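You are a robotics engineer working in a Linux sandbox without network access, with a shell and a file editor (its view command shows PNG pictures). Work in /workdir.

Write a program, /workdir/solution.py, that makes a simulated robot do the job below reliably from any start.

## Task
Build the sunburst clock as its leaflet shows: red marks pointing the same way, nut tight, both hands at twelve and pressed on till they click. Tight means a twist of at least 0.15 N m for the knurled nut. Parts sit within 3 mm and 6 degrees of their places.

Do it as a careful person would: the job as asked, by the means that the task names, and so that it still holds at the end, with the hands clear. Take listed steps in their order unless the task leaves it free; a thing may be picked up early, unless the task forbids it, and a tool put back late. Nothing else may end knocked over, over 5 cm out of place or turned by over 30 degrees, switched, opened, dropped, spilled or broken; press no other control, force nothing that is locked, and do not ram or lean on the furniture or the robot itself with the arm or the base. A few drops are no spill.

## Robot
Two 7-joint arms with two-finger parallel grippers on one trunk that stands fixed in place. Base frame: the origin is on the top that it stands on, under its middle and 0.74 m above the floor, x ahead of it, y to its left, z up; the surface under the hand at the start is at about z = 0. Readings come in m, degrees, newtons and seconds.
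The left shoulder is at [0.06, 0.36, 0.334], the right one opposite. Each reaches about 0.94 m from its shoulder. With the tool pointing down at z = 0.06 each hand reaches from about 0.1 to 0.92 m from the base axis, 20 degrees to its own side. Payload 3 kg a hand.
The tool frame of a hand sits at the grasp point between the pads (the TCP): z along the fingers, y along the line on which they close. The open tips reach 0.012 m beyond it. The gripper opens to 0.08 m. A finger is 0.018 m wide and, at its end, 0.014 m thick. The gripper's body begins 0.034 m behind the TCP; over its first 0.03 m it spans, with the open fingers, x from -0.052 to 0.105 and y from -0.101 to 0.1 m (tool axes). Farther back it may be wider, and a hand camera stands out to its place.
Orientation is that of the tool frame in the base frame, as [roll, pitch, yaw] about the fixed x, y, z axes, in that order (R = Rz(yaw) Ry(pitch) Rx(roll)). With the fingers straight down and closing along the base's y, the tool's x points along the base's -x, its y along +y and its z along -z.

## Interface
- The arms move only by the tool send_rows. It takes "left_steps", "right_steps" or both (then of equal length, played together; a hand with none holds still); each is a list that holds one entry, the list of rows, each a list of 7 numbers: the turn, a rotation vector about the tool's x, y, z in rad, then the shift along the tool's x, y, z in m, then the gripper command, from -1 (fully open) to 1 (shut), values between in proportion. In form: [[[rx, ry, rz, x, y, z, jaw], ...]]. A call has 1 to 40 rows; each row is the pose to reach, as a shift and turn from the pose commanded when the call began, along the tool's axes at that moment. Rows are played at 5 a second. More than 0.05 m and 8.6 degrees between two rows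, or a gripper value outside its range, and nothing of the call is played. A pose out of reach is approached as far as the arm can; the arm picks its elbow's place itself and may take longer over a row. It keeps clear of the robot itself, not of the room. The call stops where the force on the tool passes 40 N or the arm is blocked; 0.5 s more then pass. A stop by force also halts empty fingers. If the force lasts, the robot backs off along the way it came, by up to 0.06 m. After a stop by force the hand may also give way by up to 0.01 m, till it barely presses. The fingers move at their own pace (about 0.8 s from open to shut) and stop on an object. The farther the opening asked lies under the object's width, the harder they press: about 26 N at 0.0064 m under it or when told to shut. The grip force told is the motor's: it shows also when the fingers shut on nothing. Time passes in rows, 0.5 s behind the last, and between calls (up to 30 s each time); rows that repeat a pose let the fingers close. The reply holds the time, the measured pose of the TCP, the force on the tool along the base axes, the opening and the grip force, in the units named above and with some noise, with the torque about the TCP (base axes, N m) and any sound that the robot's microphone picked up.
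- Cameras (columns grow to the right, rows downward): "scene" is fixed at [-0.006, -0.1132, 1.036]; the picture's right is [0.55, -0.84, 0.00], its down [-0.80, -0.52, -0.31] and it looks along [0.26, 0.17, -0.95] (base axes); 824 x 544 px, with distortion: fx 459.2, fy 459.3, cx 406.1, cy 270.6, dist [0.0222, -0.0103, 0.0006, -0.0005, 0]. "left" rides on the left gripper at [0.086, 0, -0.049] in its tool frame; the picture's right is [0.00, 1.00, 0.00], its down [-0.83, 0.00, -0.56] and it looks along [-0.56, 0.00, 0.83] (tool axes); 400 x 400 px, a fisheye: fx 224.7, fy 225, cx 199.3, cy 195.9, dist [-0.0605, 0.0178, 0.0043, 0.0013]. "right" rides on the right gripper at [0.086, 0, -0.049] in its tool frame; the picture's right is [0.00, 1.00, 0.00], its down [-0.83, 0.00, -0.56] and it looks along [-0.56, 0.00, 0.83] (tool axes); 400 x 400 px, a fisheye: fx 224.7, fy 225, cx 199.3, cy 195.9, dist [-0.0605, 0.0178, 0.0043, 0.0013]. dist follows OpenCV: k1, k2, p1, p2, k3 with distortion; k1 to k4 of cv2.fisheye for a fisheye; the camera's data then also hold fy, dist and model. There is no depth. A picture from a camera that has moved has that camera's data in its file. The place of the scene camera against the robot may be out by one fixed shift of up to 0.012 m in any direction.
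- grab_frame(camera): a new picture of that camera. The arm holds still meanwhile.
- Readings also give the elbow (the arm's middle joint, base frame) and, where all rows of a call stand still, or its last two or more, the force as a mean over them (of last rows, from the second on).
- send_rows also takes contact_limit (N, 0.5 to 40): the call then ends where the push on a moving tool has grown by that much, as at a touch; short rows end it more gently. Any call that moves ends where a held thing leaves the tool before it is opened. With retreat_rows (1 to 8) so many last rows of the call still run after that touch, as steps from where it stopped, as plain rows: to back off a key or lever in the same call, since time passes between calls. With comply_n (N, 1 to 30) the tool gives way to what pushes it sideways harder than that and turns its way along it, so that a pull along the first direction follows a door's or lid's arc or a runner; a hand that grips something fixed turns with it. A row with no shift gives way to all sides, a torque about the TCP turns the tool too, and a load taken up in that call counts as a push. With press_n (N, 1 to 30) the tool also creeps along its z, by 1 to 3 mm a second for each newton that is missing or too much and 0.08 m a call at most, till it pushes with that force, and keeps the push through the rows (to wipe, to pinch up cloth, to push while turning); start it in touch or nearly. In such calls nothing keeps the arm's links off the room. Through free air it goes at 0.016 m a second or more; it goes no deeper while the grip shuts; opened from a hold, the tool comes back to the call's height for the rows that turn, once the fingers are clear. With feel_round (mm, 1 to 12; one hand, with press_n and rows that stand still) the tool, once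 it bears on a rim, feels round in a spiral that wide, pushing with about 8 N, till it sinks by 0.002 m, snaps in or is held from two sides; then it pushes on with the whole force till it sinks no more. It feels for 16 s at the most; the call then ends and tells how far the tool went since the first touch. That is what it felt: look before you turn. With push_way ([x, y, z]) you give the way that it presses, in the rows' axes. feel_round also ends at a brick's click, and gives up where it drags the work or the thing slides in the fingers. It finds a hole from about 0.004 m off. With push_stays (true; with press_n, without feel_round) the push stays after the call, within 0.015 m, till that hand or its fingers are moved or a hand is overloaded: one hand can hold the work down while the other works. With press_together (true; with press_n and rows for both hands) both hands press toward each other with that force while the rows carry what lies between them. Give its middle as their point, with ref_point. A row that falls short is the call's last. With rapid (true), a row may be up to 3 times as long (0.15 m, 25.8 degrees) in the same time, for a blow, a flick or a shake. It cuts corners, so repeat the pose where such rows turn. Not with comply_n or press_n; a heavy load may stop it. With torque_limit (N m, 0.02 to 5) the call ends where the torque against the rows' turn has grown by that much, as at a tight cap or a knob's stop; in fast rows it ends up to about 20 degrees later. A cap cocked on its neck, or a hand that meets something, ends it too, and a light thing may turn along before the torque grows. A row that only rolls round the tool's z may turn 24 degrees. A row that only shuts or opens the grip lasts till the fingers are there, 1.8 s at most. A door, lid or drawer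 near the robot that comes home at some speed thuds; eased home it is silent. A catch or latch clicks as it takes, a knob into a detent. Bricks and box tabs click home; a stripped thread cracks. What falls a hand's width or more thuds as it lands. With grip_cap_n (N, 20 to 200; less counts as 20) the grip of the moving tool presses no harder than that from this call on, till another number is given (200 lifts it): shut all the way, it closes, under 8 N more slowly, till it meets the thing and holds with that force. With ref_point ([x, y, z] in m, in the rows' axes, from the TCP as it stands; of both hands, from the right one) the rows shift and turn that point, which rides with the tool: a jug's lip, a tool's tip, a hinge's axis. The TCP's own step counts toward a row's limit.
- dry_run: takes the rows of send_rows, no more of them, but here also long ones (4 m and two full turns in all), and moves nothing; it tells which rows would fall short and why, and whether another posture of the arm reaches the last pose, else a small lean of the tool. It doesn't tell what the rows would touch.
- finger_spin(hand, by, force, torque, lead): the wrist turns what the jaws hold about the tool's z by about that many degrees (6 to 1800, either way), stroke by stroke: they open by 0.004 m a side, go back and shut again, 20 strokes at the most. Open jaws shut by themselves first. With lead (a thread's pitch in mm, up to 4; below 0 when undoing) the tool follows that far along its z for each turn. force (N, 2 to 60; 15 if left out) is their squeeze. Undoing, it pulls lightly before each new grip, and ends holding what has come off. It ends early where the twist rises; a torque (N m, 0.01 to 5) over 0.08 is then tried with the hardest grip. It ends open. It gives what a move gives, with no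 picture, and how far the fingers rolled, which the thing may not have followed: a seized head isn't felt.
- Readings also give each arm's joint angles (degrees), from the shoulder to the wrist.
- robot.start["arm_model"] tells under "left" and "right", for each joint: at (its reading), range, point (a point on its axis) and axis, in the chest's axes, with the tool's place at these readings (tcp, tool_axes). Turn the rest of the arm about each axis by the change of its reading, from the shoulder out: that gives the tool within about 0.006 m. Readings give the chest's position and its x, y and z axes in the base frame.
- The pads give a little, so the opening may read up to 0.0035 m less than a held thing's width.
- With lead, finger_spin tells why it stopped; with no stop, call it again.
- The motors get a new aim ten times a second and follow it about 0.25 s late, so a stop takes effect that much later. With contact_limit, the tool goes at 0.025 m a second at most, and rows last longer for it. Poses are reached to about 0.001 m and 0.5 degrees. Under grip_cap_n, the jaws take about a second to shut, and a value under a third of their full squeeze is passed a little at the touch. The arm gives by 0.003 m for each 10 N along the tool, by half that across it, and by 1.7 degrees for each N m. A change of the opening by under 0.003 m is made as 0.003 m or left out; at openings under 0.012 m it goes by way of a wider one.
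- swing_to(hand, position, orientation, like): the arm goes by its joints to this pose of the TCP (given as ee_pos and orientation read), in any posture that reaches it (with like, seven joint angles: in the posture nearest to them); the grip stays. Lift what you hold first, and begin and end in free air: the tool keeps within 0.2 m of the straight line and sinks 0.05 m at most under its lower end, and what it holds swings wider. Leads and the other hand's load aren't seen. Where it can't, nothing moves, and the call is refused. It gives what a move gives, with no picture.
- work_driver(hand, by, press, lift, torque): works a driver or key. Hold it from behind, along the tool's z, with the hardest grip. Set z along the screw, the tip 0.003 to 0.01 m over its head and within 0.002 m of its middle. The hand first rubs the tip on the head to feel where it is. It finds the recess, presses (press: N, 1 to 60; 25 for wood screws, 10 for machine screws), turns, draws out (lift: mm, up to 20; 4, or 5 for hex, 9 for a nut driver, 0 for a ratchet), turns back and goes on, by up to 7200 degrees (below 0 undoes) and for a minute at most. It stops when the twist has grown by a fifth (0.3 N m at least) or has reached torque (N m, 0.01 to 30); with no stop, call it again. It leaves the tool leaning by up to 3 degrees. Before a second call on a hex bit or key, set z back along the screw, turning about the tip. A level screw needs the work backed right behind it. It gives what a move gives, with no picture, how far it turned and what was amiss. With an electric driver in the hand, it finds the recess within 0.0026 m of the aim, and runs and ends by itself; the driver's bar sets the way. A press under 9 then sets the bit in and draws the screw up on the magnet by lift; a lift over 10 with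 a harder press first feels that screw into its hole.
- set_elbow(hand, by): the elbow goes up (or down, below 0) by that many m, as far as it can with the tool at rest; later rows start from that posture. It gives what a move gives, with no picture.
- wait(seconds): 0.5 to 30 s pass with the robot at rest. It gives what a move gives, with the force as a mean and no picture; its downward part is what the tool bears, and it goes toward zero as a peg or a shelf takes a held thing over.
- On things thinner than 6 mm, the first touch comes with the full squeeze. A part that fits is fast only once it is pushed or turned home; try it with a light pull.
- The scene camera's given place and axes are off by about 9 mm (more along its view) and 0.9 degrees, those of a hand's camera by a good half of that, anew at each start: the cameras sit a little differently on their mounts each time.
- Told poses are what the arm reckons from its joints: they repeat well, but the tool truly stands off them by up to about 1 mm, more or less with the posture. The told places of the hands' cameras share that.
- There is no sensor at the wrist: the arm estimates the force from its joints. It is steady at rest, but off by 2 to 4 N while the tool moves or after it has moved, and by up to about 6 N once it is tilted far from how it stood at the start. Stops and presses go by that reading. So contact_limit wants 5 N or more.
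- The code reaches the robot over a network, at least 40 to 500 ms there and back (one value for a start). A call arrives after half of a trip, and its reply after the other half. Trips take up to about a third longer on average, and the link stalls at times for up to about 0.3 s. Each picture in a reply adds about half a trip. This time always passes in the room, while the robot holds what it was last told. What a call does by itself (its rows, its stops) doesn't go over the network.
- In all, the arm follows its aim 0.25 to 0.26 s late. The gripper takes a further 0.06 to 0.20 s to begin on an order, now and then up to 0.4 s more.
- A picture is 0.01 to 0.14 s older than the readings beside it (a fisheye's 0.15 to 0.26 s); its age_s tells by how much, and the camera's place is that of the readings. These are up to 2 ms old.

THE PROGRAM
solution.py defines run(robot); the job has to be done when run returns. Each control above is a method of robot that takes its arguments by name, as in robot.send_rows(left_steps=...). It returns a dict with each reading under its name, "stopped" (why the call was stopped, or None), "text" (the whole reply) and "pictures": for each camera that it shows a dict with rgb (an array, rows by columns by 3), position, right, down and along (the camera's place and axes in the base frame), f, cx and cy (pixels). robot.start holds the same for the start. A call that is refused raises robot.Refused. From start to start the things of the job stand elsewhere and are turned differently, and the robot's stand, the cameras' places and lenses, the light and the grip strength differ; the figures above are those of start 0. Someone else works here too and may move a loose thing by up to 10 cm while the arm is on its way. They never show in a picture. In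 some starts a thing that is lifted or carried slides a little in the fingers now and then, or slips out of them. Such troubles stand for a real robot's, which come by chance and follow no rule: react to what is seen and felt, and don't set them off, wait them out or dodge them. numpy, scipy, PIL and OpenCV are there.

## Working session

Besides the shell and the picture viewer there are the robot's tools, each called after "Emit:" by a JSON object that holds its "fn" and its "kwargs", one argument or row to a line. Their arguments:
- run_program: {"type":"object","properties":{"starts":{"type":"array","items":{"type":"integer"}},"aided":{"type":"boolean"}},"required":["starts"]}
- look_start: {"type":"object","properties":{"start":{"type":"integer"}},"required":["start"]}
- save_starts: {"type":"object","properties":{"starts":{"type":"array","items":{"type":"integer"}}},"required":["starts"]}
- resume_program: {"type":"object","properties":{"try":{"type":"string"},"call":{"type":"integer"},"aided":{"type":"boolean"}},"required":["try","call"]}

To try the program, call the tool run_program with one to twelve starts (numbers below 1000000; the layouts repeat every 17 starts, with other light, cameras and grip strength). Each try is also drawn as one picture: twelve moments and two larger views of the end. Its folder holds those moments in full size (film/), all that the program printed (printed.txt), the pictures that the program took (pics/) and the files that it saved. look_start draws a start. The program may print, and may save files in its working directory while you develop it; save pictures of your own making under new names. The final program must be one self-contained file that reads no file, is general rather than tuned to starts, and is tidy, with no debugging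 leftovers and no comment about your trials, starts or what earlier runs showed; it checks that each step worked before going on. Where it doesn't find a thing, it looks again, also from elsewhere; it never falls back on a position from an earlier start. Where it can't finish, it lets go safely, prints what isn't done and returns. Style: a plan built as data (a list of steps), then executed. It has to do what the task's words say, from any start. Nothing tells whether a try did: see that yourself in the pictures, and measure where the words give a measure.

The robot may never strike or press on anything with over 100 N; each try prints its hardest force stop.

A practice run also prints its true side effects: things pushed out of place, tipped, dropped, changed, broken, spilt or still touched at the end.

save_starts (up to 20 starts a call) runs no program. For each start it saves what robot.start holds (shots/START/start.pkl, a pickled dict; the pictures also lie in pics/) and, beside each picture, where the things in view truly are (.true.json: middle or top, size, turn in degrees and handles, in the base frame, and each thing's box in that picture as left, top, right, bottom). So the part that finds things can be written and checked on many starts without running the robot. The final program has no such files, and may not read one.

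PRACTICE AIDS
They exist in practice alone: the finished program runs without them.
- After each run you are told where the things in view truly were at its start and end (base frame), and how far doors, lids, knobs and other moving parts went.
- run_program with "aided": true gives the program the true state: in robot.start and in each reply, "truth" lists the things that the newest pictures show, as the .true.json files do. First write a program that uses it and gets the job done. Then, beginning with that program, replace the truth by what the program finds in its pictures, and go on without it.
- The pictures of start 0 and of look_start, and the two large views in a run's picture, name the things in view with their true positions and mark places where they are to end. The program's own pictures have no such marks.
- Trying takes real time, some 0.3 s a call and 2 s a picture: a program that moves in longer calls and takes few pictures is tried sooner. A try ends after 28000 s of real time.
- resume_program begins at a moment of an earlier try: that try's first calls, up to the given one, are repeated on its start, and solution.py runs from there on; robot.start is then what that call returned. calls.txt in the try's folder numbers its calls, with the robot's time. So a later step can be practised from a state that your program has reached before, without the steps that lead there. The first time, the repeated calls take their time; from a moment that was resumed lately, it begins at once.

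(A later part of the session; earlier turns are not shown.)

```bash
cd /workdir; cat src/d_kin.py src/e_arm.py
```

```text
# ---------------------------------------------------------------- the arms' build

# Modified DH rows (a, d, alpha) of the right arm; the left arm is its mirror image.
LINKS = [(0, 0.333, 0), (0, 0, -90), (0, 0.316, 90), (0.0825, 0, 90),
         (-0.0825, 0.384, -90), (0, 0, 90), (0.088, 0, 90)]
LINK_STARTS = [shift(a) @ turn("x", alpha) @ shift(z=d) for a, d, alpha in LINKS]
JOINT_SIGN = np.array([1, 1, 1, -1, 1, -1, 1])
JOINT_ZERO = np.array([0, 0, 0, 0, 0, 180, 45])
JOINT_RANGE = np.array([[-164, 164], [-99, 99], [-164, 164], [6, 174],
                        [-164, 164], [-33, 179], [-209, 119]])
FLANGE = shift(z=0.2072) @ turn("z", 135)
MIRROR = {"right": np.eye(4), "left": np.diag([1.0, -1, 1, 1])}
ROOT = {side: MIRROR[side] @ shift(0.06, -0.36, 0.001) for side in SIDES}
TIP = 0.012
TOOL = 8

# Balls that cover an arm: link (8 is the tool), centre in that link's frame, radius.
ARM = np.array([
    *[(0, .006, .007, z, .0603) for z in (.068, .1, .127)], (0, -.072, 0, .05, .065),
    (1, 0, 0, -.17, .056), (1, 0, 0, -.12, .056), (1, 0, -.04, -.06, .056),
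    (1, 0, -.03, 0, .058), (1, 0, -.075, 0, .056),
    (2, 0, 0, .03, .058), (2, 0, 0, .075, .056), (2, 0, -.06, .04, .056),
    (2, 0, -.12, 0, .056), (2, 0, -.17, 0, .056),
    (3, 0, 0, -.1, .057), (3, .04, .03, -.04, .055), (3, .08, .06, 0, .054),
    (4, 0, 0, .06, .054), (4, -.04, .03, .03, .054), (4, -.08, .095, 0, .057),
    (5, 0, 0, -.22, .057), (5, 0, .045, -.18, .045), (5, 0, .075, -.13, .035),
    (5, 0, .085, -.07, .035), (5, 0, .08, 0, .05), (5, 0, .03, 0, .05),
    (6, 0, 0, .009, .05), (6, .045, 0, 0, .047), (6, .088, .04, 0, .045), (6, .088, 0, 0, .045),
    (7, 0, 0, .07, .045), (7, .04, .04, .085, .03)])
GRIPPER_BODY = np.array([*[(TOOL, 0, y, z, .029) for y in (-.074, -.037, 0, .037, .074) for z in (-.063, -.085)],
                         (TOOL, -.028, 0, -.07, .024), (TOOL, .085, 0, -.07, .02)])
NO_LOAD = np.zeros((0, 5))


def guarded(gap):
    """The balls of an arm and its gripper that the robot's own guard keeps apart."""
    ends = [(TOOL, 0, way * y, z, radius) for way in (1, -1)
            for y, z, radius in ((.0835, -.045, .0203), (.0817, -.079, .0208), (gap / 2 + .007, .005, .0126))]
    return np.vstack([ARM, ends, (TOOL, -.0126, 0, -.0593, .043), (TOOL, .0835, 0, -.07, .0254)])


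BALL_LINK = guarded(0.0)[:, 0].astype(int)
# How much room that guard wants round each ball.
GUARD = np.where(BALL_LINK == 0, 0.031, 0.023)
SELF_PAIRS = np.array([(a, b) for a, b in product(range(len(BALL_LINK)), repeat=2)
                       if (BALL_LINK[a] <= 2 and BALL_LINK[b] >= 5)
                       or (BALL_LINK[a] == 5 and BALL_LINK[b] == TOOL)]).T
# The trunk between the arms: its pole, its bracket and its foot.
TRUNK = np.array([*[(0.013 - 0.235 * z, 0, z, 0.022) for z in np.arange(0.14, 1.0, 0.025)],
                  *[(x, 0, 0.12, 0.032) for x in (-0.09, -0.05, -0.01, 0.035)],
                  (-0.01, 0, 0.025, 0.058), (-0.01, 0, 0.065, 0.058)])


def link(joint, degrees):
    angle = np.radians(JOINT_SIGN[joint] * np.asarray(degrees, float) + JOINT_ZERO[joint])
    spin = np.zeros(angle.shape + (4, 4))
    spin[..., 0, 0] = spin[..., 1, 1] = np.cos(angle)
    spin[..., 1, 0], spin[..., 0, 1] = np.sin(angle), -np.sin(angle)
    spin[..., 2, 2] = spin[..., 3, 3] = 1
    return LINK_STARTS[joint] @ spin


def link_frames(side, postures):
    """The frames of the base, the seven links and the tool, for each posture."""
    postures = np.asarray(postures, float)
    frames = [np.broadcast_to(ROOT[side], postures.shape[:-1] + (4, 4))]
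    for joint in range(7):
        frames.append(frames[-1] @ link(joint, postures[..., joint]))
    frames.append(frames[-1] @ FLANGE @ MIRROR[side])
    return np.stack(frames, -3)


def tool_of(side, postures):
    return link_frames(side, postures)[..., TOOL, :, :]


def ball_centres(frames, balls):
    owners = frames[..., balls[:, 0].astype(int), :3, :]
    return np.einsum("...ij,...j->...i", owners[..., :3], balls[:, 1:4]) + owners[..., 3]


def range_left(postures):
    return np.minimum(postures - JOINT_RANGE[:, 0], JOINT_RANGE[:, 1] - postures)


def postures_for(side, tool):
    """The postures that put the tool at this pose, sampled along the last joint."""
    q7 = np.arange(*JOINT_RANGE[6], 2.0)
    wrist = inv(ROOT[side]) @ tool @ MIRROR[side] @ inv(FLANGE) @ inv(link(6, q7))
    reach = np.array([0, 0, LINKS[0][1]]) - wrist[:, :3, 3]
    upper, offset, fore = LINKS[2][1], LINKS[3][0], LINKS[4][1]
    a, b = np.hypot(upper, offset), np.hypot(fore, offset)
    bend = (a * a + b * b - (reach ** 2).sum(1)) / (2 * a * b)
    q4 = 180 - np.degrees(np.arccos(np.clip(bend, -1, 1))
                          - np.arctan2(offset, upper) - np.arctan2(offset, fore))
    in_forearm = inv(link(3, q4) @ link(4, 0 * q7))[:, :3] @ [0, 0, -upper, 1]
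    in_wrist = np.einsum("nij,ni->nj", wrist[:, :3, :3], reach)
    cone = in_forearm[:, 2] / np.hypot(in_wrist[:, 0], in_wrist[:, 1])
    found = []
    for wrist_way, shoulder_way in product((1, -1), repeat=2):
        q6 = np.arctan2(in_wrist[:, 0], in_wrist[:, 1]) + wrist_way * np.arccos(np.clip(cone, -1, 1))
        q6 = 90 + wrap(90 - np.degrees(q6))
        turned = np.einsum("nij,nj->ni", link(5, q6)[:, :3, :3], in_wrist)
        q5 = wrap(np.degrees(np.arctan2(in_forearm[:, 1], in_forearm[:, 0])
                             - np.arctan2(turned[:, 1], turned[:, 0])))
        axes = shoulder_way * (wrist @ inv(link(3, q4) @ link(4, q5) @ link(5, q6)))
        q1 = np.degrees(np.arctan2(axes[:, 1, 2], axes[:, 0, 2]))
        q2 = shoulder_way * np.degrees(np.arccos(np.clip(shoulder_way * axes[:, 2, 2], -1, 1)))
        q3 = np.degrees(np.arctan2(axes[:, 2, 1], -axes[:, 2, 0]))
        found.append(np.stack([q1, q2, q3, q4, q5, q6, q7], 1)[(abs(bend) < 1) & (abs(cone) < 1)])
    found = np.vstack(found)
    return found[range_left(found).min(1) > 0] if len(found) else found


def follow(side, postures, tool):
    """The postures after moving the tool to a pose nearby with the least joint motion."""
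    handed = JOINT_SIGN * MIRROR[side][1, 1]
    for _ in range(3):
        frames = link_frames(side, postures)
        now = frames[:, TOOL]
        axes = frames[:, 1:8, :3, 2] * handed[:, None]
        levers = now[:, None, :3, 3] - frames[:, 1:8, :3, 3]
        rates = np.concatenate([np.cross(axes, levers), axes], 2)
        error = np.c_[tool[:3, 3] - now[:, :3, 3],
                      Rotation.from_matrix(tool[:3, :3] @ now[:, :3, :3].transpose(0, 2, 1)).as_rotvec()]
        weights = np.linalg.solve(rates.transpose(0, 2, 1) @ rates + 1e-6 * np.eye(6), error[..., None])
        postures = postures + np.degrees(rates @ weights)[..., 0]
    return postures


def distances(points, balls):
    """From each point to the nearest of these balls (x, y, z, radius)."""
    squares = (points ** 2).sum(-1)[..., None] - 2 * points @ balls[:, :3].T + (balls[:, :3] ** 2).sum(1)
    return (np.sqrt(np.maximum(squares, 0)) - balls[:, 3]).min(-1)


def followed(side, posture, goal):
    """The posture after a straight move of the tool."""
    for stop in between(tool_of(side, posture), goal, 0.04):
        posture = follow(side, posture[None], stop)[0]
    return posture


def between(start, goal, step, swivel=8.0):
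    """Poses on the straight way from start (left out) to goal."""
    spin = untwist(inv(start) @ goal)[3:]
    way = goal[:3, 3] - start[:3, 3]
    count = int(np.ceil(max(norm(way) / step, np.degrees(norm(spin)) / swivel, 1)))
    return [pose(start[:3, 3] + way * k / count,
                 start[:3, :3] @ Rotation.from_rotvec(spin * k / count).as_matrix())
            for k in range(1, count + 1)]


# ---------------------------------------------------------------- keeping clear

MARGIN = 0.006
TRAVEL_HEIGHT = 0.062
WALL_BEHIND_LEAFLET = 0.21
CLUTTER_HEIGHT = 0.085
# The table ends so far to the right of the leaflet's middle; furniture may stand beyond it.
TABLE_END, FURNITURE_HEIGHT = 0.6, 0.24
HOVER = 0.06
BASES = np.vstack([np.c_[carry(ROOT[side], ARM[:, 1:4]), ARM[:, 4] + GUARD[0]][ARM[:, 0] == 0] for side in SIDES])


def hand_fits(tool, gap, margin=MARGIN):
    """Whether the gripper alone has room beside the arms' bases and the trunk."""
    hand = guarded(gap)[BALL_LINK == TOOL]
    return (distances(carry(tool, hand[:, 1:4]), np.vstack([BASES, TRUNK])) - hand[:, 4]).min() > margin


def lifted(frame, by=HOVER):
    return shift(z=by) @ frame


def raised(tool, gap, by=HOVER):
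    """The tool so much higher: straight above, or back along its fingers where a base is in the way."""
    if all(hand_fits(lifted(tool, z), gap, 2 * MARGIN) for z in (HOVER / 2, HOVER)):
        return lifted(tool, by)
    return tool @ shift(z=by / tool[2, 2])


class Room:
    """What the arms have to keep clear of: each other, the trunk, the leaflet, the table's load."""

    def __init__(self):
        self.postures = {}
        self.leaflet = None
        self.clock = None
        self.clutter = None

    @contextmanager
    def supposing(self, side, posture):
        """For planning: takes one arm to stand in this posture."""
        actual, self.postures[side] = self.postures[side], posture
        yield
        self.postures[side] = actual

    def clearance(self, side, postures, gap, load=NO_LOAD, floor=0.0):
        """The smallest free space in each posture; the load's balls have to stay above the floor."""
        frames = link_frames(side, postures)
        return np.minimum(self.from_robot(side, frames, gap, load), self.from_things(frames, load, floor))

    def from_robot(self, side, frames, gap, load):
        balls, other = np.vstack([guarded(gap), load]), SIDES[1 - SIDES.index(side)]
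        centres, radii = ball_centres(frames, balls), balls[:, 4]
        a, b = SELF_PAIRS
        own = norm(centres[:, a] - centres[:, b], axis=2) - radii[a] - radii[b] - GUARD[a]
        other_balls = guarded(0.04)
        other_arm = np.c_[ball_centres(link_frames(other, self.postures[other]), other_balls), other_balls[:, 4] + GUARD]
        moving = balls[:, 0] >= 2
        rest = distances(centres[:, moving], np.vstack([TRUNK, other_arm])) - radii[moving]
        return np.minimum(own.min(1), rest.min(1))

    def from_things(self, frames, load, floor):
        balls = np.vstack([ARM[ARM[:, 0] >= 2], GRIPPER_BODY, load])
        centres, is_load = ball_centres(frames, balls), np.arange(len(balls)) >= len(balls) - len(load)
        z = centres[..., 2]
        gaps = [z - np.where(is_load, floor - MARGIN, np.where(balls[:, 0] <= 4, 0.2, max(floor - MARGIN, 0.004)))]
        ahead = np.maximum(z - LEAFLET_HEIGHT, 0.38 - centres[..., 0])
        if self.leaflet is None:
            gaps.append(ahead)
        else:
            x, y, _ = np.moveaxis(carry(inv(self.leaflet), centres), -1, 0)
            slope = np.radians(LEAFLET_SLOPE)
            ahead = np.maximum(z * np.cos(slope) - x * np.sin(slope), z - LEAFLET_HEIGHT)
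            gaps.append(np.maximum(ahead, abs(y) - LEAFLET_WIDTH / 2) - 0.006)
            gaps += [WALL_BEHIND_LEAFLET - x, np.maximum(z - FURNITURE_HEIGHT, y + TABLE_END)]
        if self.clutter is not None:
            # Beyond the rays lies another kit, with a leaflet of its own.
            beyond = carry(inv(self.clutter), centres)[..., 0]
            gaps += [np.maximum(z - CLUTTER_HEIGHT, -beyond), np.maximum(ahead, 0.09 - beyond)]
        if self.clock is not None:
            off_axis = norm(centres[..., :2] - self.clock[:2, 3], axis=2)
            for radius, height in ((0.155, 0.023), (0.06, 0.036), (0.004, 0.053)):
                gaps.append(np.where(is_load, 1.0, np.maximum(off_axis - radius, z - height)))
        return (np.min(gaps, 0) - balls[:, 4]).min(1)

    def best_posture(self, side, tools, near, gap, load=NO_LOAD):
        """Cost and posture at the last of these poses, from which rows lead back through the others."""
        if not all(hand_fits(tool, gap) for tool in tools):
            return np.inf, None
        postures = postures_for(side, tools[0])
        cost = np.zeros(len(postures))
        for tool in [tools[0], *(stop for a, b in zip(tools, tools[1:]) for stop in between(a, b, 0.035, 15.0))]:
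            if not len(postures):
                break
            before, postures = postures, follow(side, postures, tool)
            frames, jump = link_frames(side, postures), abs(postures - before).max(1)
            space = self.clearance(side, postures, gap, load)
            keep = (space > MARGIN) & (range_left(postures).min(1) > 2) & (jump < 40)
            keep &= norm(frames[:, TOOL, :3, 3] - tool[:3, 3], axis=1) < 0.5 * MM
            postures, space, jump, elbow = postures[keep], space[keep], jump[keep], frames[keep, 4, 2, 3]
            strain = (2 * np.exp(-range_left(postures) / 7).sum(1) + 3 * np.exp(-space / 0.015)
                      + 30 * np.maximum(0.62 - elbow, 0) ** 2 + (postures[:, 4] / 120) ** 2
                      + (np.maximum(jump - 16, 0) / 8) ** 2)
            cost = np.maximum(cost[keep], strain)
        if not len(postures):
            return np.inf, None
        cost = cost + ((postures[:, [0, 2]] - [20, 10]) ** 2).sum(1) / 110 ** 2 + norm(postures - near, axis=1) / 500
        return cost.min(), postures[cost.argmin()]

    def passable(self, side, route, gap, load):
        """Whether the joints can go straight from posture to posture, at a safe height."""
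        steps = np.vstack([np.linspace(a, b, 2 + int(abs(b - a).max() / 3)) for a, b in zip(route, route[1:])])
        spaces = self.clearance(side, steps, gap, load, TRAVEL_HEIGHT)
        from_start, from_goal = (abs(steps - steps[end]).max(1) for end in (0, -1))
        needed = np.minimum(np.minimum(spaces[0] + from_start * 4e-4, spaces[-1] + from_goal * 4e-4) - 0.002, 0.018)
        return bool((spaces > needed).all() and tool_of(side, steps)[:, 2, 2].max() < -0.45)

    def route(self, side, goal, gap, load, chance, roundabout=False):
        """Postures that lead to the goal, or None."""
        start = self.postures[side]

        def moved(posture, x, z):
            there = followed(side, posture, shift(x, 0, z) @ tool_of(side, posture))
            return np.clip(there, *(JOINT_RANGE + [3, -3]).T)

        def detours():
            middle = (start + goal) / 2
            if not roundabout:
                yield []
                for way in ((0, 0.04), (0, 0.1), (0, 0.18), (-0.12, 0.1), (-0.25, 0.1)):
                    yield [moved(middle, *way)]
                    yield [moved(start, *way), moved(goal, *way)]
            for spread in np.linspace(8, 45, 400):
                aside = chance.normal(0, spread, 7) * [1, 0.4, 1, 0.6, 0.6, 0.6, 1.5]
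                ends = np.clip([start + aside, middle + aside, goal + aside], *(JOINT_RANGE + [8, -8]).T)
                yield [ends[1]]
                yield [ends[0], ends[2]]

        for stops in detours():
            if self.passable(side, [start, *stops, goal], gap, load):
                return [*stops, goal]
        return None


# ---------------------------------------------------------------- one arm

OPEN = 0.08
GIVE = 0.3 * MM
LONGEST_SWING = np.array([50, 40, 50, 40, 90, 50, 170])
# Out of the way to the side, with the shoulder's bulges turned different ways.
PARKED = np.array([[-50.0, -25, 0, 130, 0, 75, -45], [5, -25, -55, 122, -20, 70, -45],
                   [45, -20, -95, 112, -20, 62, -45], [-100, -15, 35, 125, 9, 68, -45]])


class Arm:
    """One arm with its gripper and camera. Its poses are kept in the frame of that camera's data."""

    def __init__(self, robot, side, room):
        self.robot, self.side, self.room = robot, side, room
        self.mount = Mount()
        self.chance = np.random.default_rng(0)
        self.offsets = []
        self.jaw = OPEN
        self.held, self.held_gap = None, 0.0
        self.clicked = False
        self.read(robot.start)

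    def read(self, reply, aim=None):
        """Takes in a reply. The pose last aimed at is kept for as long as the tool follows it."""
        name = self.side + "_"
        self.reading = np.array(reply[name + "ee_pos"])
        self.tool = pose(self.reading + (np.mean(self.offsets[-8:], 0) if self.offsets else 0),
                         Rotation.from_euler("xyz", reply[name + "orientation"], degrees=True).as_matrix())
        self.aim = aim if aim is not None and self.at(aim) and not reply["stopped"] else self.tool
        self.gap = reply[name + "finger_gap"]
        self.force = np.array(reply[name + "force"])
        self.room.postures[self.side] = np.array(reply[name + "joint angles"])
        self.reply = reply
        self.clicked |= any(line.startswith("heard") and ("snap" in line or "click" in line)
                            for line in reply["text"].splitlines())
        return reply

    def at(self, goal, within=1.1 * MM):
        return norm(self.tool[:3, 3] - goal[:3, 3]) < within and angle_of(inv(self.tool) @ goal) < within / MM

    @property
    def posture(self):
        return self.room.postures[self.side]

    def load(self):
        """Balls round the fingers and what they hold."""
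        balls = [(TOOL, 0, way * (self.gap / 2 + 0.008), z, r)
                 for way in (1, -1) for z, r in ((0.002, 0.011), (-0.02, 0.016))]
        if self.held is not None:
            balls += [(TOOL, *point, 0.004) for point in carry(self.held.pose, self.held.shape.corners)]
        return np.array(balls)

    def look(self):
        self.rows([np.eye(4)])
        picture = self.robot.grab_frame(camera=self.side)["pictures"][self.side]
        view = View(picture, self.mount, self.gap, self.held)
        self.offsets.append(view.tool[:3, 3] - self.reading)
        self.tool = view.tool
        return view

    def rows(self, steps, gaps=None, **options):
        """Plays steps that are given in the tool's frame; returns why they were stopped, or None."""
        rows = [[*map(float, untwist(step)[[3, 4, 5, 0, 1, 2]]), float(np.clip(1 - 2 * gap / OPEN, -1, 1))]
                for step, gap in zip(steps, gaps or [self.jaw] * len(steps))]
        try:
            reply = self.robot.send_rows(**{self.side + "_steps": [rows]}, **options)
        except self.robot.Refused as refusal:
            raise Setback(f"the {self.side} arm refused a move ({refusal})")
        return self.read(reply, None if "press_n" in options else self.aim @ steps[-1])["stopped"]

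    def glide(self, goal, step=0.025, **options):
        """Moves the tool straight toward the goal; returns why it stopped, or None."""
        stops = between(self.aim, goal, step)
        for first in range(0, len(stops), 40):
            stopped = self.rows([inv(self.aim) @ stop for stop in stops[first:first + 40]], **options)
            if stopped:
                return stopped
        return None

    def move(self, goal, step=0.025, **options):
        """A straight move through free air."""
        for _ in range(3):
            stopped = self.glide(goal, step, **options)
            if self.at(goal):
                return
        if not self.at(goal, 2.5 * MM):
            raise Setback(f"the {self.side} arm did not get there ({stopped or 'out of reach'})")

    def centre(self, goal):
        """A short move, trimmed till the tool is closely in line with the goal."""
        self.move(goal, 0.002)
        for _ in range(6):
            if apart(self.tool, goal) > 0.3 * MM:
                self.aim = shift(*0.6 * (self.tool - goal)[:2, 3]) @ self.aim
                self.glide(goal)

    def rise(self, by, step=0.025):
        return self.glide(shift(z=by) @ self.aim, step)

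    def withdraw(self):
        """Rises out of whatever the fingers are among."""
        lowest = (carry(self.tool, self.load()[:, 1:4])[:, 2] - self.load()[:, 4]).min()
        if lowest < TRAVEL_HEIGHT:
            self.glide(raised(self.aim, self.gap, TRAVEL_HEIGHT + 0.005 - lowest), 0.012)

    def press(self, force, steps=(np.eye(4),) * 4, **options):
        """Pushes straight down with this force while the steps are played."""
        return self.rows(steps, press_n=force, push_way=(-self.tool[2, :3]).tolist(), **options)

    def ease(self):
        """Takes back the push that is left after pressing."""
        self.rise(np.clip(self.force[2], 0, 40) * GIVE)

    def set_jaw(self, gap):
        self.jaw = gap
        self.rows([np.eye(4)] * 3)

    def route(self, goal, roundabout=False):
        return self.room.route(self.side, goal, self.gap, self.load(), self.chance, roundabout)

    def swing(self, goal):
        """Takes the arm by its joints to a posture, on a way that keeps clear of everything."""
        if self.jaw == 0 and self.held is None:
            raise Setback(f"the {self.side} hand has not let go")
        for attempt in range(4):
            route = self.route(goal, attempt > 0)
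            if route is None:
                break
            try:
                for start, end in zip([self.posture, *route], route):
                    for posture in np.linspace(start, end, 2 + int((abs(end - start) / LONGEST_SWING).max()))[1:]:
                        self.hop(posture)
                return
            except self.robot.Refused:
                continue
        raise Setback(f"the {self.side} arm found no free way")

    def hop(self, posture, halvings=3):
        """One swing; with a load, the robot may accept it only in shorter pieces."""
        tool = tool_of(self.side, posture)
        try:
            reply = self.read(self.robot.swing_to(
                hand=self.side, position=tool[:3, 3].tolist(), like=posture.tolist(),
                orientation=Rotation.from_matrix(tool[:3, :3]).as_euler("xyz", degrees=True).tolist()))
        except self.robot.Refused:
            if not halvings:
                raise
            self.hop((self.posture + posture) / 2, halvings - 1)
            return self.hop(posture, halvings - 1)
        if reply["stopped"]:
            raise Setback(f"the {self.side} arm was stopped ({reply['stopped']})")

    def swing_to(self, tool):
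        _, posture = self.room.best_posture(self.side, [tool], self.posture, self.gap, self.load())
        if posture is None:
            raise Setback(f"the {self.side} arm cannot stand there")
        self.swing(posture)

    def park(self, posture=PARKED[0]):
        if abs(self.posture - posture)[:6].max() > 12:
            self.swing(np.r_[posture[:6], np.clip(self.posture[6], -140, 50)])
```

```bash
cd /workdir; cat src/f_bench.py
```

```text
# ---------------------------------------------------------------- what lies where

TABLE_MIDDLE, TABLE_EXTENT = (0.3, -0.08), (0.36, 0.68)
# Camera places (x, y to the arm's own side, z) and tilts from which the table is seen.
LOOKOUTS = [((0.32, 0.10, 0.40), 10), ((0.17, 0.15, 0.37), 20), ((0.32, 0.42, 0.40), 20)]
# Distance, yaw and tilt of the views of the back that calibrate a camera, with spares.
CALIBRATION_VIEWS = [(0.24, -20, 30), (0.17, -20, 0), (0.16, 70, 15), (0.15, 150, 0),
                     (0.2, 30, 20), (0.19, 110, 10), (0.2, -70, 10), (0.22, 0, 0), (0.22, 90, 0)]
KIT = {DIAL: 1, NUT: 1, MINUTE_HAND: 1, HOUR_HAND: 1, BROWN_RAY: 3, TEAL_RAY: 3}
# The heights at which a loose part may lie: on the rays' rest, on the rays there, and on the clock.
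REST_HEIGHT, ON_RAYS, ON_CLOCK = 0.01, 0.018, (0.028, 0.038, 0.048)
# The ways in which a fallen part may be propped up on something.
PROPS = [np.eye(4), *(turn("z", way) @ turn("y", angle) @ turn("z", -way)
                      for way, angle in product(range(0, 360, 90), (8, 20)))]
SEARCH_PLACES = list(product((0.42, 0.18), (-0.25, 0.25, -0.5, 0.0, 0.5)))


def on_table(shape):
    return (0.0, REST_HEIGHT) if shape in RAYS else (0.0,)


def lying(thing):
    """The pose of a loose part: flat, unless it is clearly propped up."""
    return thing.pose if lean(thing.pose) > 2.5 else level(thing.pose, thing.pose[2, 3])


def is_astray(thing):
    """Whether a loose part lies aslant or on top of something."""
    return lean(thing.pose) > 2.5 or thing.pose[2, 3] > on_table(thing.shape)[-1] + 0.003


def best_of(things):
    return max(things, key=lambda thing: thing.quality, default=None)


def refit_propped(thing, views):
    """Where a part fits poorly as lying flat, a clearly better fit that has it propped up, if there is one."""
    if thing.quality > 0.7:
        return thing
    fits = [fit(thing.shape, views, level(thing.pose, thing.pose[2, 3] + 0.003) @ prop, leeway(6, 8, 8, 5), 12)
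            for prop in PROPS]
    return best_of([thing, *(other for other in fits if other.quality > max(thing.quality + 0.2, 0.7)
                             and -0.003 < carry(other.pose, thing.shape.corners)[:, 2].min() < 0.055)])


def share_found(thing, pieces):
    """How much of these pieces of its outline was found, or None if too few were in sight."""
    found = np.concatenate([m.found[pieces[m.pieces]] for m in thing.matches])
    return found.mean() if len(found) >= 5 else None


def is_back(back, heading_known):
    """Whether a fit agrees with the back's rings, its spokes and its red mark."""
    spokes, mark = share_found(back, BACK.edges.bulge > 0), share_found(back, BACK.edges.tone == "red")
    return back.quality > 0.5 and (spokes or 0) > 0.5 and (heading_known if mark is None else mark > 0.4)


class Bench:
    """The arms, and what their cameras have found out about the table."""

    def __init__(self, robot):
        self.room = Room()
        self.arms = {side: Arm(robot, side, self.room) for side in SIDES}
        self.back = None
        self.mounted = []
        self.loose = []
        self.last_seen = {}
        self.misses = []
        self.kit_places, self.ray_places = [], []

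    def other(self, arm):
        return self.arms[SIDES[1 - SIDES.index(arm.side)]]

    def set_back(self, where):
        self.back = self.room.clock = where

    def clock(self, back):
        """The parts that are on the back, where they are when it lies at this pose."""
        return [Thing(part.shape, back @ part.pose) for part in self.mounted]

    def covers(self, view, back):
        held = [Thing(view.held.shape, view.tool @ view.held.pose)] if view.held else []
        return self.clock(back) + held

    def fit_back(self, views, guess, spread, reach):
        return fit(BACK, views, guess, spread, reach, self.covers)

    def seek_back(self, view):
        """The back, wherever it lies in this picture, or None."""
        if self.back is None:
            guesses = search(BACK, [view], TABLE_MIDDLE, TABLE_EXTENT, 0.0, 0.004, 3)
        else:
            way = heading(self.back)
            guesses = search(BACK, [view], self.back[:2, 3], 0.13, 0.0, 0.003, 3, (way - 28, way + 28))
        spread = leeway(4, 1.5, 0.3, 2) if view.mount.calibrated else leeway(8, 8, 1, 3)
        nearest = best_of(self.fit_back([view], guess, spread, 8) for guess in guesses)
        if nearest is None:
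            return None
        for angle in (0, 60, -60, 120, -120, 180):
            back = self.fit_back([view], nearest.pose @ turn("z", angle), spread, 3)
            if is_back(back, self.back is not None and not angle):
                return back
        return None

    def see_back(self, arm, view):
        """Brings the back's pose up to date; False if the arm had to go and look for it."""
        back = self.fit_back([view], self.back, leeway(2, 1, 0.3, 1), 6)
        back = back if is_back(back, True) else self.seek_back(view)
        if back:
            self.set_back(back.pose)
            return True
        arm.withdraw()
        for view in chain(self.views_of(arm, self.back[:3, 3], 0.28), self.lookouts(arm)):
            back = self.seek_back(view)
            if back:
                self.set_back(back.pose)
                return False
        raise Setback("the clock back is out of sight")

    def views_of(self, arm, place, distance):
        """Pictures of a place from the sides that the arm gets to."""
        self.other(arm).park()
        for yaw in (0, 90, -90, 45, -45, 180):
            for tilt in (15, 35):
                try:
                    arm.swing_to(camera_on(place, distance, yaw, tilt))
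                except Setback:
                    continue
                yield arm.look()
                break

    def lookouts(self, arm, places=LOOKOUTS):
        """Takes a picture from each of these places that the arm gets to."""
        self.other(arm).park()
        for (x, y, z), tilt in places:
            try:
                arm.swing_to(camera_at((x, y if arm.side == "left" else -y, z), 0, tilt))
            except Setback:
                continue
            yield arm.look()

    def find_back_and_leaflet(self):
        for arm in self.arms.values():
            for view in self.lookouts(arm):
                if self.room.leaflet is None:
                    guesses = search(LEAFLET, [view], (0.52, -0.1), (0.2, 0.36), 0.0, 0.004, 1, (-25, 25))
                    leaflets = [fit(LEAFLET, [view], guess, leeway(10, 6, 1, 3), 8) for guess in guesses]
                    if leaflets and leaflets[0].quality > 0.75:
                        self.room.leaflet = level(leaflets[0].pose, 0.0)
                back = self.seek_back(view)
                if back:
                    self.set_back(level(back.pose, 0.0))
                if self.back is not None and self.room.leaflet is not None:
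                    return
        if self.back is None:
            raise Setback("the clock back was not found")

    def calibrate(self, arm):
        """Learns how the arm's camera sits, from views of the back."""
        self.other(arm).park()
        views, backs = [], []
        for distance, yaw, tilt in CALIBRATION_VIEWS * 2:
            try:
                arm.swing_to(camera_on(carry(self.back, (0, 0, 0.018)), distance,
                                       -yaw if arm.side == "left" else yaw, tilt))
            except Setback:
                continue
            view = arm.look()
            back = self.seek_back(view)
            if back is None:
                continue
            if apart(back.pose, self.back) > 0.03:
                views, backs = [], []
            self.set_back(level(back.pose, 0.0))
            views, backs = views[-3:] + [view], backs[-3:] + [back]
            if len(views) == 4:
                error, where, worst = calibrate(views, backs)
                if worst < 0.7:
                    arm.mount.error, arm.mount.calibrated = error, True
                    backs = [self.fit_back([view], where, leeway(1, 1, 0.3, 0.3), 2) for view in views]
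                    arm.mount.error, where, _ = calibrate(views, backs)
                    return self.set_back(where)
        raise Setback(f"the {arm.side} camera could not be calibrated")

    def vacant(self, places, keep_off=0.11, z=0.0):
        """Where a part that is not yet known could lie at height z, at least keep_off from the clock's axis."""
        off_axis = norm(places - self.back[:2, 3], axis=-1)
        vacant = (keep_off <= off_axis) & (off_axis < 0.6)
        for x, y, radius in ((0.05, 0.36, 0.08), (0.05, -0.36, 0.08), (-0.01, 0, 0.06)):
            vacant &= norm(places - (x, y), axis=-1) > radius
        if self.room.leaflet is not None:
            x, y = np.moveaxis((places - self.room.leaflet[:2, 3]) @ self.room.leaflet[:2, :2], -1, 0)
            vacant &= (x < np.where(abs(y) > LEAFLET_WIDTH / 2, 0.12, 0.0)) & (y > 0.1 - TABLE_END)
        for thing in self.loose if z < ON_RAYS else ():
            outline = carry(thing.pose, thing.shape.corners)[:, :2]
            for corner in np.linspace(outline, outline.mean(0), 6).reshape(-1, 2):
                vacant &= norm(places - corner, axis=-1) > 0.012
        return vacant

    def missing(self, shape):
        return KIT[shape] - sum(thing.shape is shape for thing in self.loose + self.mounted)

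    def is_known(self, thing):
        return any(norm((other.pose - thing.pose)[:3, 3]) < 0.005 for other in self.loose + self.clock(self.back))

    def credit(self, thing):
        """The quality of a fit, less if little of the part was in sight or if it was missed there before."""
        in_sight = sum(len(m.found) for m in thing.matches) / len(thing.shape.edges.bulge)
        misses = sum(miss.shape is thing.shape and apart(miss.pose, thing.pose) < 0.015 for miss in self.misses)
        return thing.quality * min(2.2 * in_sight / len(thing.matches) ** 0.5, 1) - 0.12 * misses

    def candidates(self, shape, views, heights, centre=TABLE_MIDDLE, extent=TABLE_EXTENT):
        """What looks like a part of this shape that is not yet known, the likeliest first."""
        def vacant(places):
            free = self.vacant(places, 0.0 if z > REST_HEIGHT else 0.065 if self.kit_places else 0.11, z)
            for other in self.loose + self.clock(self.back):
                if other.shape is shape:
                    free &= norm(places - other.pose[:2, 3], axis=-1) > 0.015
            return free

        things, cell = [], 0.003 if shape is DIAL else 0.002
        for z in heights:
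            guesses = search(shape, views, centre, extent, z, cell, 4 * self.missing(shape) + 2, vacant=vacant)
            things += [fit(shape, views, guess, leeway(3, 0.5, 0.3, 6), 3) for guess in guesses]
        return sorted((thing for thing in things if not self.is_known(thing)), key=self.credit, reverse=True)

    def adopt(self, things, least):
        """Notes the likeliest of these as loose parts; False if none of them has enough credit."""
        count = len(self.loose)
        for thing in sorted(things, key=self.credit, reverse=True):
            has_place = self.vacant(thing.pose[:2, 3], 0.0) or thing.quality > 0.8
            if self.credit(thing) > least and self.missing(thing.shape) and has_place and not self.is_known(thing):
                self.loose.append(Thing(thing.shape, lying(thing)))
        return len(self.loose) > count

    def seek_near(self, shape, place):
        """Looks closely round a place for a missing part; False if none is there."""
        on_clock = norm(place - self.back[:2, 3]) < 0.2
        heights = on_table(shape) + (ON_RAYS,) * int(on_clock or shape in RAYS) + ON_CLOCK * int(on_clock)
        for arm in sorted(self.arms.values(), key=lambda arm: abs(ROOT[arm.side][1, 3] - place[1])):
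            views = list(islice(self.views_of(arm, np.r_[place, 0.0], 0.25), 2))
            if views:
                back = on_clock and self.seek_back(views[-1])
                if back:
                    self.set_back(back.pose)
                things = self.candidates(shape, views, heights, place, 0.15)
                if self.adopt([refit_propped(thing, views) for thing in things[:4]], 0.5):
                    return True
        return False

    def look_for(self, shape):
        """Finds a missing part: where it was last seen, where it seems to be from afar, or anywhere else."""
        def places():
            if shape in self.last_seen:
                yield self.last_seen[shape][:2, 3]
            views = [view for arm in self.arms.values() for view in self.lookouts(arm)]
            yield from (thing.pose[:2, 3] for thing in self.candidates(shape, views, on_table(shape))[:3])
            yield from np.array([self.back[:2, 3], *SEARCH_PLACES])

        if not any(self.seek_near(shape, place) for place in places()):
            raise Setback(f"no {shape.name} was found")

    def forget(self, thing):
        """Notes that a loose part was not to be had where it was taken to be."""
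        self.loose.remove(thing)
        self.misses.append(thing)
        self.last_seen[thing.shape] = thing.pose

    def survey(self, step):
        """Finds the back and the leaflet, calibrates both cameras, and finds the loose parts."""
        for arm in self.arms.values():
            arm.rise(max(0.36 - arm.tool[2, 3], 0.01), 0.04)
        self.find_back_and_leaflet()
        views = []
        for arm in self.arms.values():
            if not arm.mount.calibrated:
                self.calibrate(arm)
            views += self.lookouts(arm)
        self.loose = []
        for shapes in ([DIAL], [NUT], HANDS, RAYS):
            self.adopt([thing for shape in shapes for thing in self.candidates(shape, views, on_table(shape)[-1:])], 0.4)
        self.kit_places = [thing.pose[:2, 3] for thing in self.loose if thing.shape not in RAYS]
        self.ray_places = [thing.pose for thing in self.loose if thing.shape in RAYS]
        if self.ray_places:
            self.room.clutter = level(np.median(self.ray_places, 0), 0.0) @ shift(0.095)
```

```bash
cd /workdir; cat src/g_grip.py
```

```text
# ---------------------------------------------------------------- taking hold

TIP_CLEARANCE = 1.6 * MM
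TOUCH = 6.0
BASE_RADIUS = 0.088
STRAINED = 9.0
SKEWS = (0, 12, -12, 22, -22, 30, -30, 38, -38)

# The tool's pose in the part's frame before and after the jaws have closed, the part's width there,
# the opening that the jaws need, and how much is against that grip.
Grip = namedtuple("Grip", "tool closed width opening drawback")
Choice = namedtuple("Choice", "cost thing arm grip posture parked")


def grip_at(spot, yaw, tilt, width, play, drawback=0.0, aside=0.0, skew=0.0, short=0.0):
    """A grip with the fingers' lowest corner just above a spot. Set aside or skewed, it pulls the part in."""
    sine, cosine = np.sin(np.radians(tilt)), np.cos(np.radians(tilt))
    over = shift(*spot) @ shift(z=TIP_CLEARANCE + TIP * cosine + 0.009 * abs(sine)) @ turn("z", yaw)
    fingers = shift(0.002 * sine + short * np.sign(tilt)) @ downward(0, tilt)
    opening = (width + 0.018 * abs(np.sin(np.radians(skew)))) / np.cos(np.radians(skew)) + 2 * abs(aside) + play
    drawback += (1.5 + abs(tilt) / 10 if tilt else 0) + abs(skew) / 3 + (abs(aside) + short) / (6 * MM)
    return Grip(over @ turn("z", skew) @ shift(y=aside) @ fingers, over @ fingers, width, opening, drawback)


def ray_width(shape, x):
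    return 2 * np.interp(x - np.clip(x, -0.009, 0.009), *shape.corners[2::-1, :2].T)


def grips(shape, tilts=(0, -10, 15, 30)):
    """The grips with which a part can be set on the back."""
    yaws = range(-180, 180, 15)
    if shape in RAYS:
        return [grip_at((x, 0, 0), yaw, tilt, ray_width(shape, x), 0.0055, yaw / 200 + max(-60 * x, 100 * x))
                for x, yaw, tilt in product((0, -0.025, -0.043, 0.025), (0, 180), tilts)]
    if shape is DIAL:
        return [grip_at((*spun((0.055, 0), angle), 0.003), angle + side, tilt, 0.005, 0.011)
                for angle, side, tilt in product(yaws, (90, -90), tilts)]
    if shape is NUT:
        return [grip_at((0, 0, 0), yaw, tilt, 0.026, 0.011) for yaw, tilt in product(yaws, tilts)]
    return [grip_at((0, 0, 0), yaw, tilt, 0.012, 0.011, 4 * np.sin(np.radians(yaw)) ** 2 + (180 - abs(yaw)) / 200)
            for yaw, tilt in product(yaws, tilts)]


def fetching_grips(shape):
    """The grips with which a part can at least be taken out of a tight place."""
    tilts = (0, -10, -20, -30, 15, 30, 38, 45, 52)
    if shape in RAYS:
        return [grip_at((x, 0, 0), yaw, tilt, ray_width(shape, x), 0.0055, 60 * abs(x), skew=skew)
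                for x, yaw, tilt, skew in product((0, -0.025, -0.04, 0.022, 0.045), (0, 180), tilts[:-1], SKEWS)
                if x < shape.corners[0, 0] - 0.02]
    if shape is DIAL:
        return grips(shape, tilts)
    width = 0.026 if shape is NUT else 0.012
    return [grip_at((0, 0, 0), yaw, tilt, width, 0.006, aside=share * (OPEN - width - 0.006) / 2, short=short)
            for yaw, tilt, share, short in product(range(-180, 180, 10), tilts, (0, 0.5, -0.5, 1, -1), (0, 0.004))
            if abs(tilt) >= 30 or not short]


def lowest_points(gap):
    """Points in the ends of the open fingers and on the lower edges of the gripper, in the tool's frame."""
    across = np.linspace(gap / 2, gap / 2 + 0.015, 5)
    fingers = product(np.linspace(-0.01, 0.01, 6), np.r_[across, -across], TIP - np.array([0, 0.007, 0.014]))
    edges = [(x, y, z) for x, z in ((-0.053, -0.044), (0.103, -0.055)) for y in np.linspace(-0.03, 0.03, 13)]
    return np.array([*fingers, *edges])


class Picker(Bench):
    """Picks loose parts up and lays them down."""

    def __init__(self, robot):
        super().__init__(robot)
        self.barred = []
        self.taken_from = self.taken_as = None

    def has_room(self, thing, grip):
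        """Whether the fingers, and the part as they pull it in, stay clear of the other parts."""
        points = carry(grip.tool, lowest_points(grip.opening))
        if not np.allclose(grip.tool, grip.closed):
            points = np.vstack([points, carry(grip.tool @ inv(grip.closed), thing.shape.corners)])
        points = carry(thing.pose, points)
        for other in [*self.loose, Thing(BACK, self.back), *self.clock(self.back)]:
            local = carry(inv(other.pose), points)
            tops = other.shape.top_at(local)
            if other is not thing and ((tops > 0) & (local[:, 2] < tops + 0.5 * MM)).any():
                return False
        return min(norm(points[:, :2] - root[:2, 3], axis=1).min() for root in ROOT.values()) > BASE_RADIUS

    def posture_over(self, arm, tool, near, gap):
        """Cost and posture above a pose, from which the tool can go straight to it."""
        return self.room.best_posture(arm.side, [tool, raised(tool, gap)], near, gap)

    def misgiving(self, arm, tool):
        """A cost for poses near those at which this step has already failed."""
        return sum(8 * np.exp(-apart(tool, failed) / 0.03 - angle_of(inv(tool) @ failed) / 30)
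                   for side, failed in self.barred if side == arm.side)

    def choose(self, things, candidates, place=None):
        """The best part, arm and grip; with a place on the back, one that can also set it there."""
        best = Choice(np.inf, None, None, None, None, None)
        for grip, thing in product(sorted(candidates, key=lambda grip: grip.drawback), things):
            tool = thing.pose @ grip.tool
            if grip.drawback + 1 > best.cost or not hand_fits(tool, grip.opening) or not self.has_room(thing, grip):
                continue
            for parked, arm in product(range(len(PARKED)), self.arms.values()):
                cost = grip.drawback + 1.5 * bool(parked) + (arm.posture[0] < -35) + self.misgiving(arm, tool)
                if cost + 1 > best.cost:
                    continue
                with self.room.supposing(self.other(arm).side, PARKED[parked]):
                    strain, posture = self.posture_over(arm, tool, arm.posture, grip.opening)
                    cost += strain
                    if cost < best.cost and place is not None:
                        cost += self.posture_over(arm, self.back @ place @ grip.tool, posture, grip.opening)[0]
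                if cost < best.cost:
                    best = Choice(cost, thing, arm, grip, posture, PARKED[parked])
        return best if best.thing else None

    def recognise(self, shape, view, near):
        """The best fit of a shape in a close picture, near a pose."""
        guesses = [near, *search(shape, [view], near[:2, 3], 0.025, near[2, 3], 0.0015, 2)]
        return best_of(fit(shape, [view], guess, leeway(3, 0.6, 0.3, 3), 6) for guess in guesses)

    def confirm(self, thing, view):
        """Brings a loose part and its neighbours up to date; False if it is not where it was taken to be."""
        before, seen = thing.pose, refit_propped(self.recognise(thing.shape, view, thing.pose), [view])
        if thing.shape in HANDS:
            rival = self.recognise(HANDS[1 - HANDS.index(thing.shape)], view, before)
            if rival.quality > max(seen.quality + 0.03, 0.6):
                self.loose = [other for other in self.loose if other.shape is not rival.shape]
                self.loose.append(Thing(rival.shape, lying(rival)))
                seen.quality = 0.0
        if seen.quality < 0.5:
            self.forget(thing)
            return False
        for other in self.loose:
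            if other is not thing and apart(other.pose, before) < 0.08:
                neighbour = fit(other.shape, [view], other.pose, leeway(2, 0.5, 0.3, 2), 4)
                other.pose = lying(neighbour) if neighbour.quality > 0.7 else other.pose
        thing.pose = lying(seen)
        if thing.shape is NUT:
            thing.pose = thing.pose @ turn("z", -heading(inv(before) @ thing.pose))
        return apart(thing.pose, before) < 0.012 and angle_of(inv(before) @ thing.pose) < 8

    def approach(self, choice):
        """Brings the hand close above a loose part; returns two pictures of it, or None if it is elsewhere."""
        _, thing, arm, grip, posture, parked = choice
        self.barred.append((arm.side, thing.pose @ grip.tool))
        self.other(arm).park(parked)
        arm.set_jaw(grip.opening)
        arm.swing(posture)
        high, astray = arm.look(), is_astray(thing)
        if not self.confirm(thing, high) or not self.has_room(thing, grip) or is_astray(thing) > astray:
            if thing in self.loose:
                self.barred.pop()
            return None
        arm.move(raised(thing.pose @ grip.tool, grip.opening, 0.016), 0.005, contact_limit=TOUCH + 2)
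        low = arm.look()
        seen = fit(thing.shape, [low], thing.pose, leeway(1, 0.5, 0.3, 1), 4)
        if seen.quality > 0.5:
            thing.pose = lying(seen)
            return [high, low]
        arm.withdraw()
        self.forget(thing)
        return None

    def feel_height(self, arm, thing, grip):
        """The height of what a small part lies on, by a light touch of the fingertips beside it."""
        arm.move(lifted(thing.pose @ grip.tool, 2 * MM), 0.003, contact_limit=TOUCH + 1)
        arm.glide(lifted(thing.pose @ grip.tool, -4 * MM), 0.7 * MM, contact_limit=TOUCH)
        arm.press(4)
        height = arm.tool[2, 3] - grip.tool[2, 3] + TIP_CLEARANCE
        arm.ease()
        if abs(height - thing.pose[2, 3]) > 2.5 * MM:
            raise Setback(f"the fingers met something beside the {thing.shape.name}")
        return height

    def close_on(self, arm, thing, grip, deep=False):
        """Shuts the fingers on a part; for a deep grip they first go down to whatever is beneath them."""
        arm.move(thing.pose @ grip.tool, 0.002, contact_limit=TOUCH + 1)
        if deep and arm.glide(lifted(thing.pose @ grip.tool, -5 * MM), 0.7 * MM, contact_limit=TOUCH):
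            arm.rise(0.5 * MM)
        if not np.allclose(grip.tool, grip.closed):
            gaps = list(np.arange(grip.opening, grip.width, -0.0035))
            arm.rows([np.eye(4)] * len(gaps), gaps)
        arm.set_jaw(0.0)
        if not -(0.007 if thing.shape in RAYS else 0.004) < arm.gap - grip.width < 0.003:
            raise Setback(f"the fingers did not close well on the {thing.shape.name}")

    def lift(self, arm, thing, grip, in_hand):
        self.loose.remove(thing)
        self.taken_from, self.taken_as = arm.tool @ in_hand, in_hand
        arm.held, arm.held_gap = Thing(thing.shape, in_hand), arm.gap
        arm.glide(raised(arm.aim, grip.opening), 0.015)
        self.check_hold(arm)

    def take(self, choice, views):
        """Grips a part, lifts it, and learns exactly how it sits in the fingers."""
        _, thing, arm, grip, _, _ = choice
        small = thing.shape in SMALL
        if small:
            where, spread = level(thing.pose, self.feel_height(arm, thing, grip)), leeway(1, 0.02, 0.1, 2)
        else:
            where, spread = thing.pose, leeway(1, 0.7, 0.3, 1)
        thing.pose = lying(fit(thing.shape, views, where, spread, 3))
        self.close_on(arm, thing, grip)
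        view = arm.look()
        spread = leeway(1, 0.02 if small else 0.1, 0.3, 2)
        seen = fit(thing.shape, [view], thing.pose, spread, 4)
        if seen.quality < 0.55:
            slid = level(self.recognise(thing.shape, view, thing.pose).pose, thing.pose[2, 3])
            slid = fit(thing.shape, [view], slid, spread, 3)
            seen = slid if slid.quality > seen.quality + 0.1 and thing.shape is not NUT else seen
        if seen.quality < 0.4:
            raise Setback(f"the {thing.shape.name} moved as the fingers closed")
        self.lift(arm, thing, grip, inv(view.tool) @ seen.pose)

    def fetch(self, choice):
        """Moves a part from an awkward place to one where it lies flat and the hand has room."""
        _, thing, arm, grip, _, _ = choice
        self.close_on(arm, thing, grip, deep=True)
        view = arm.look()
        where = view.tool @ inv(grip.closed)
        where[2, 3] = thing.pose[2, 3]
        seen = self.recognise(thing.shape, view, where)
        if thing.shape is not NUT and seen.quality > 0.5 and apart(seen.pose, where) < 0.015:
            where = lying(seen)
        self.lift(arm, thing, grip, inv(view.tool) @ where)
        self.set_down(arm)

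    def pick(self, shape, place):
        """Picks up a loose part for a place on the back and returns the arm that holds it."""
        for arm in self.arms.values():
            if arm.held is not None:
                return arm
        fetched = False
        for _ in range(6):
            if self.missing(shape):
                self.look_for(shape)
            things = [thing for thing in self.loose if thing.shape is shape]
            astray = [thing for thing in things if is_astray(thing)]
            choice = direct = None if astray else self.choose(things, grips(shape), place)
            if direct is None or (direct.cost > STRAINED and not fetched):
                detour = self.choose(astray or things, fetching_grips(shape))
                if detour and (direct is None or detour.cost + 4 < direct.cost):
                    choice = detour
            if choice is None:
                self.forget((astray or things)[0])
                raise Setback(f"the {shape.name} is out of reach")
            views = self.approach(choice)
            if views and choice is direct:
                self.take(choice, views)
                return choice.arm
            if views:
                self.fetch(choice)
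                fetched = True
        raise Setback(f"the {shape.name} is not where it was seen")

    def check_hold(self, arm):
        """Raises a setback, and notes where to look, if the part has left the fingers."""
        if arm.held is not None and arm.gap < arm.held_gap - 0.003:
            shape, arm.held = arm.held.shape, None
            self.last_seen[shape] = arm.tool
            raise Setback(f"the {shape.name} slipped out of the fingers")

    def let_go(self, arm):
        arm.set_jaw(arm.gap + 0.01)
        arm.held = None
        arm.withdraw()

    def free_spots(self, shape):
        """Poses with room for a part, away from the arms' bases: on the rays' rest, or near where the others lay."""
        spots, outline, headings = self.ray_places, shape.corners, [0]
        if shape not in RAYS:
            corners = [*self.kit_places, self.back[:2, 3]]
            spots = [shift(*np.mean(four, 0)) for four in combinations_with_replacement(corners, 4)]
            outline, headings = np.vstack([outline, np.c_[circle(0.025)[::30], np.zeros(7)]]), range(0, 360, 45)

        def crampedness(spot):
            return sum(np.exp(-apart(spot, post) / 0.05) for post in (*ROOT.values(), shift(-0.02), self.back))

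        return (spot @ turn("z", angle) for spot, angle in product(sorted(spots, key=crampedness), headings)
                if self.vacant(carry(spot @ turn("z", angle), outline)[:, :2], 0.11 if shape in RAYS else 0.165).all())

    def set_down(self, arm, first=()):
        """Lays what the arm holds on the first free spot that it reaches, or else back where it was."""
        for in_hand in (arm.held.pose, self.taken_as):
            for spot in chain(first, self.free_spots(arm.held.shape), [self.taken_from]):
                goal = spot @ inv(in_hand)
                posture = self.posture_over(arm, goal, arm.posture, arm.gap + 0.01)[1]
                if posture is not None and arm.route(posture):
                    arm.swing(posture)
                    self.check_hold(arm)
                    arm.glide(lifted(goal, 3 * MM), 0.005, contact_limit=TOUCH + 2)
                    arm.glide(lifted(goal, -2 * MM), MM, contact_limit=TOUCH)
                    self.loose.append(Thing(arm.held.shape, spot))
                    return self.let_go(arm)
        raise Setback(f"there is no free spot for the {arm.held.shape.name}")
```

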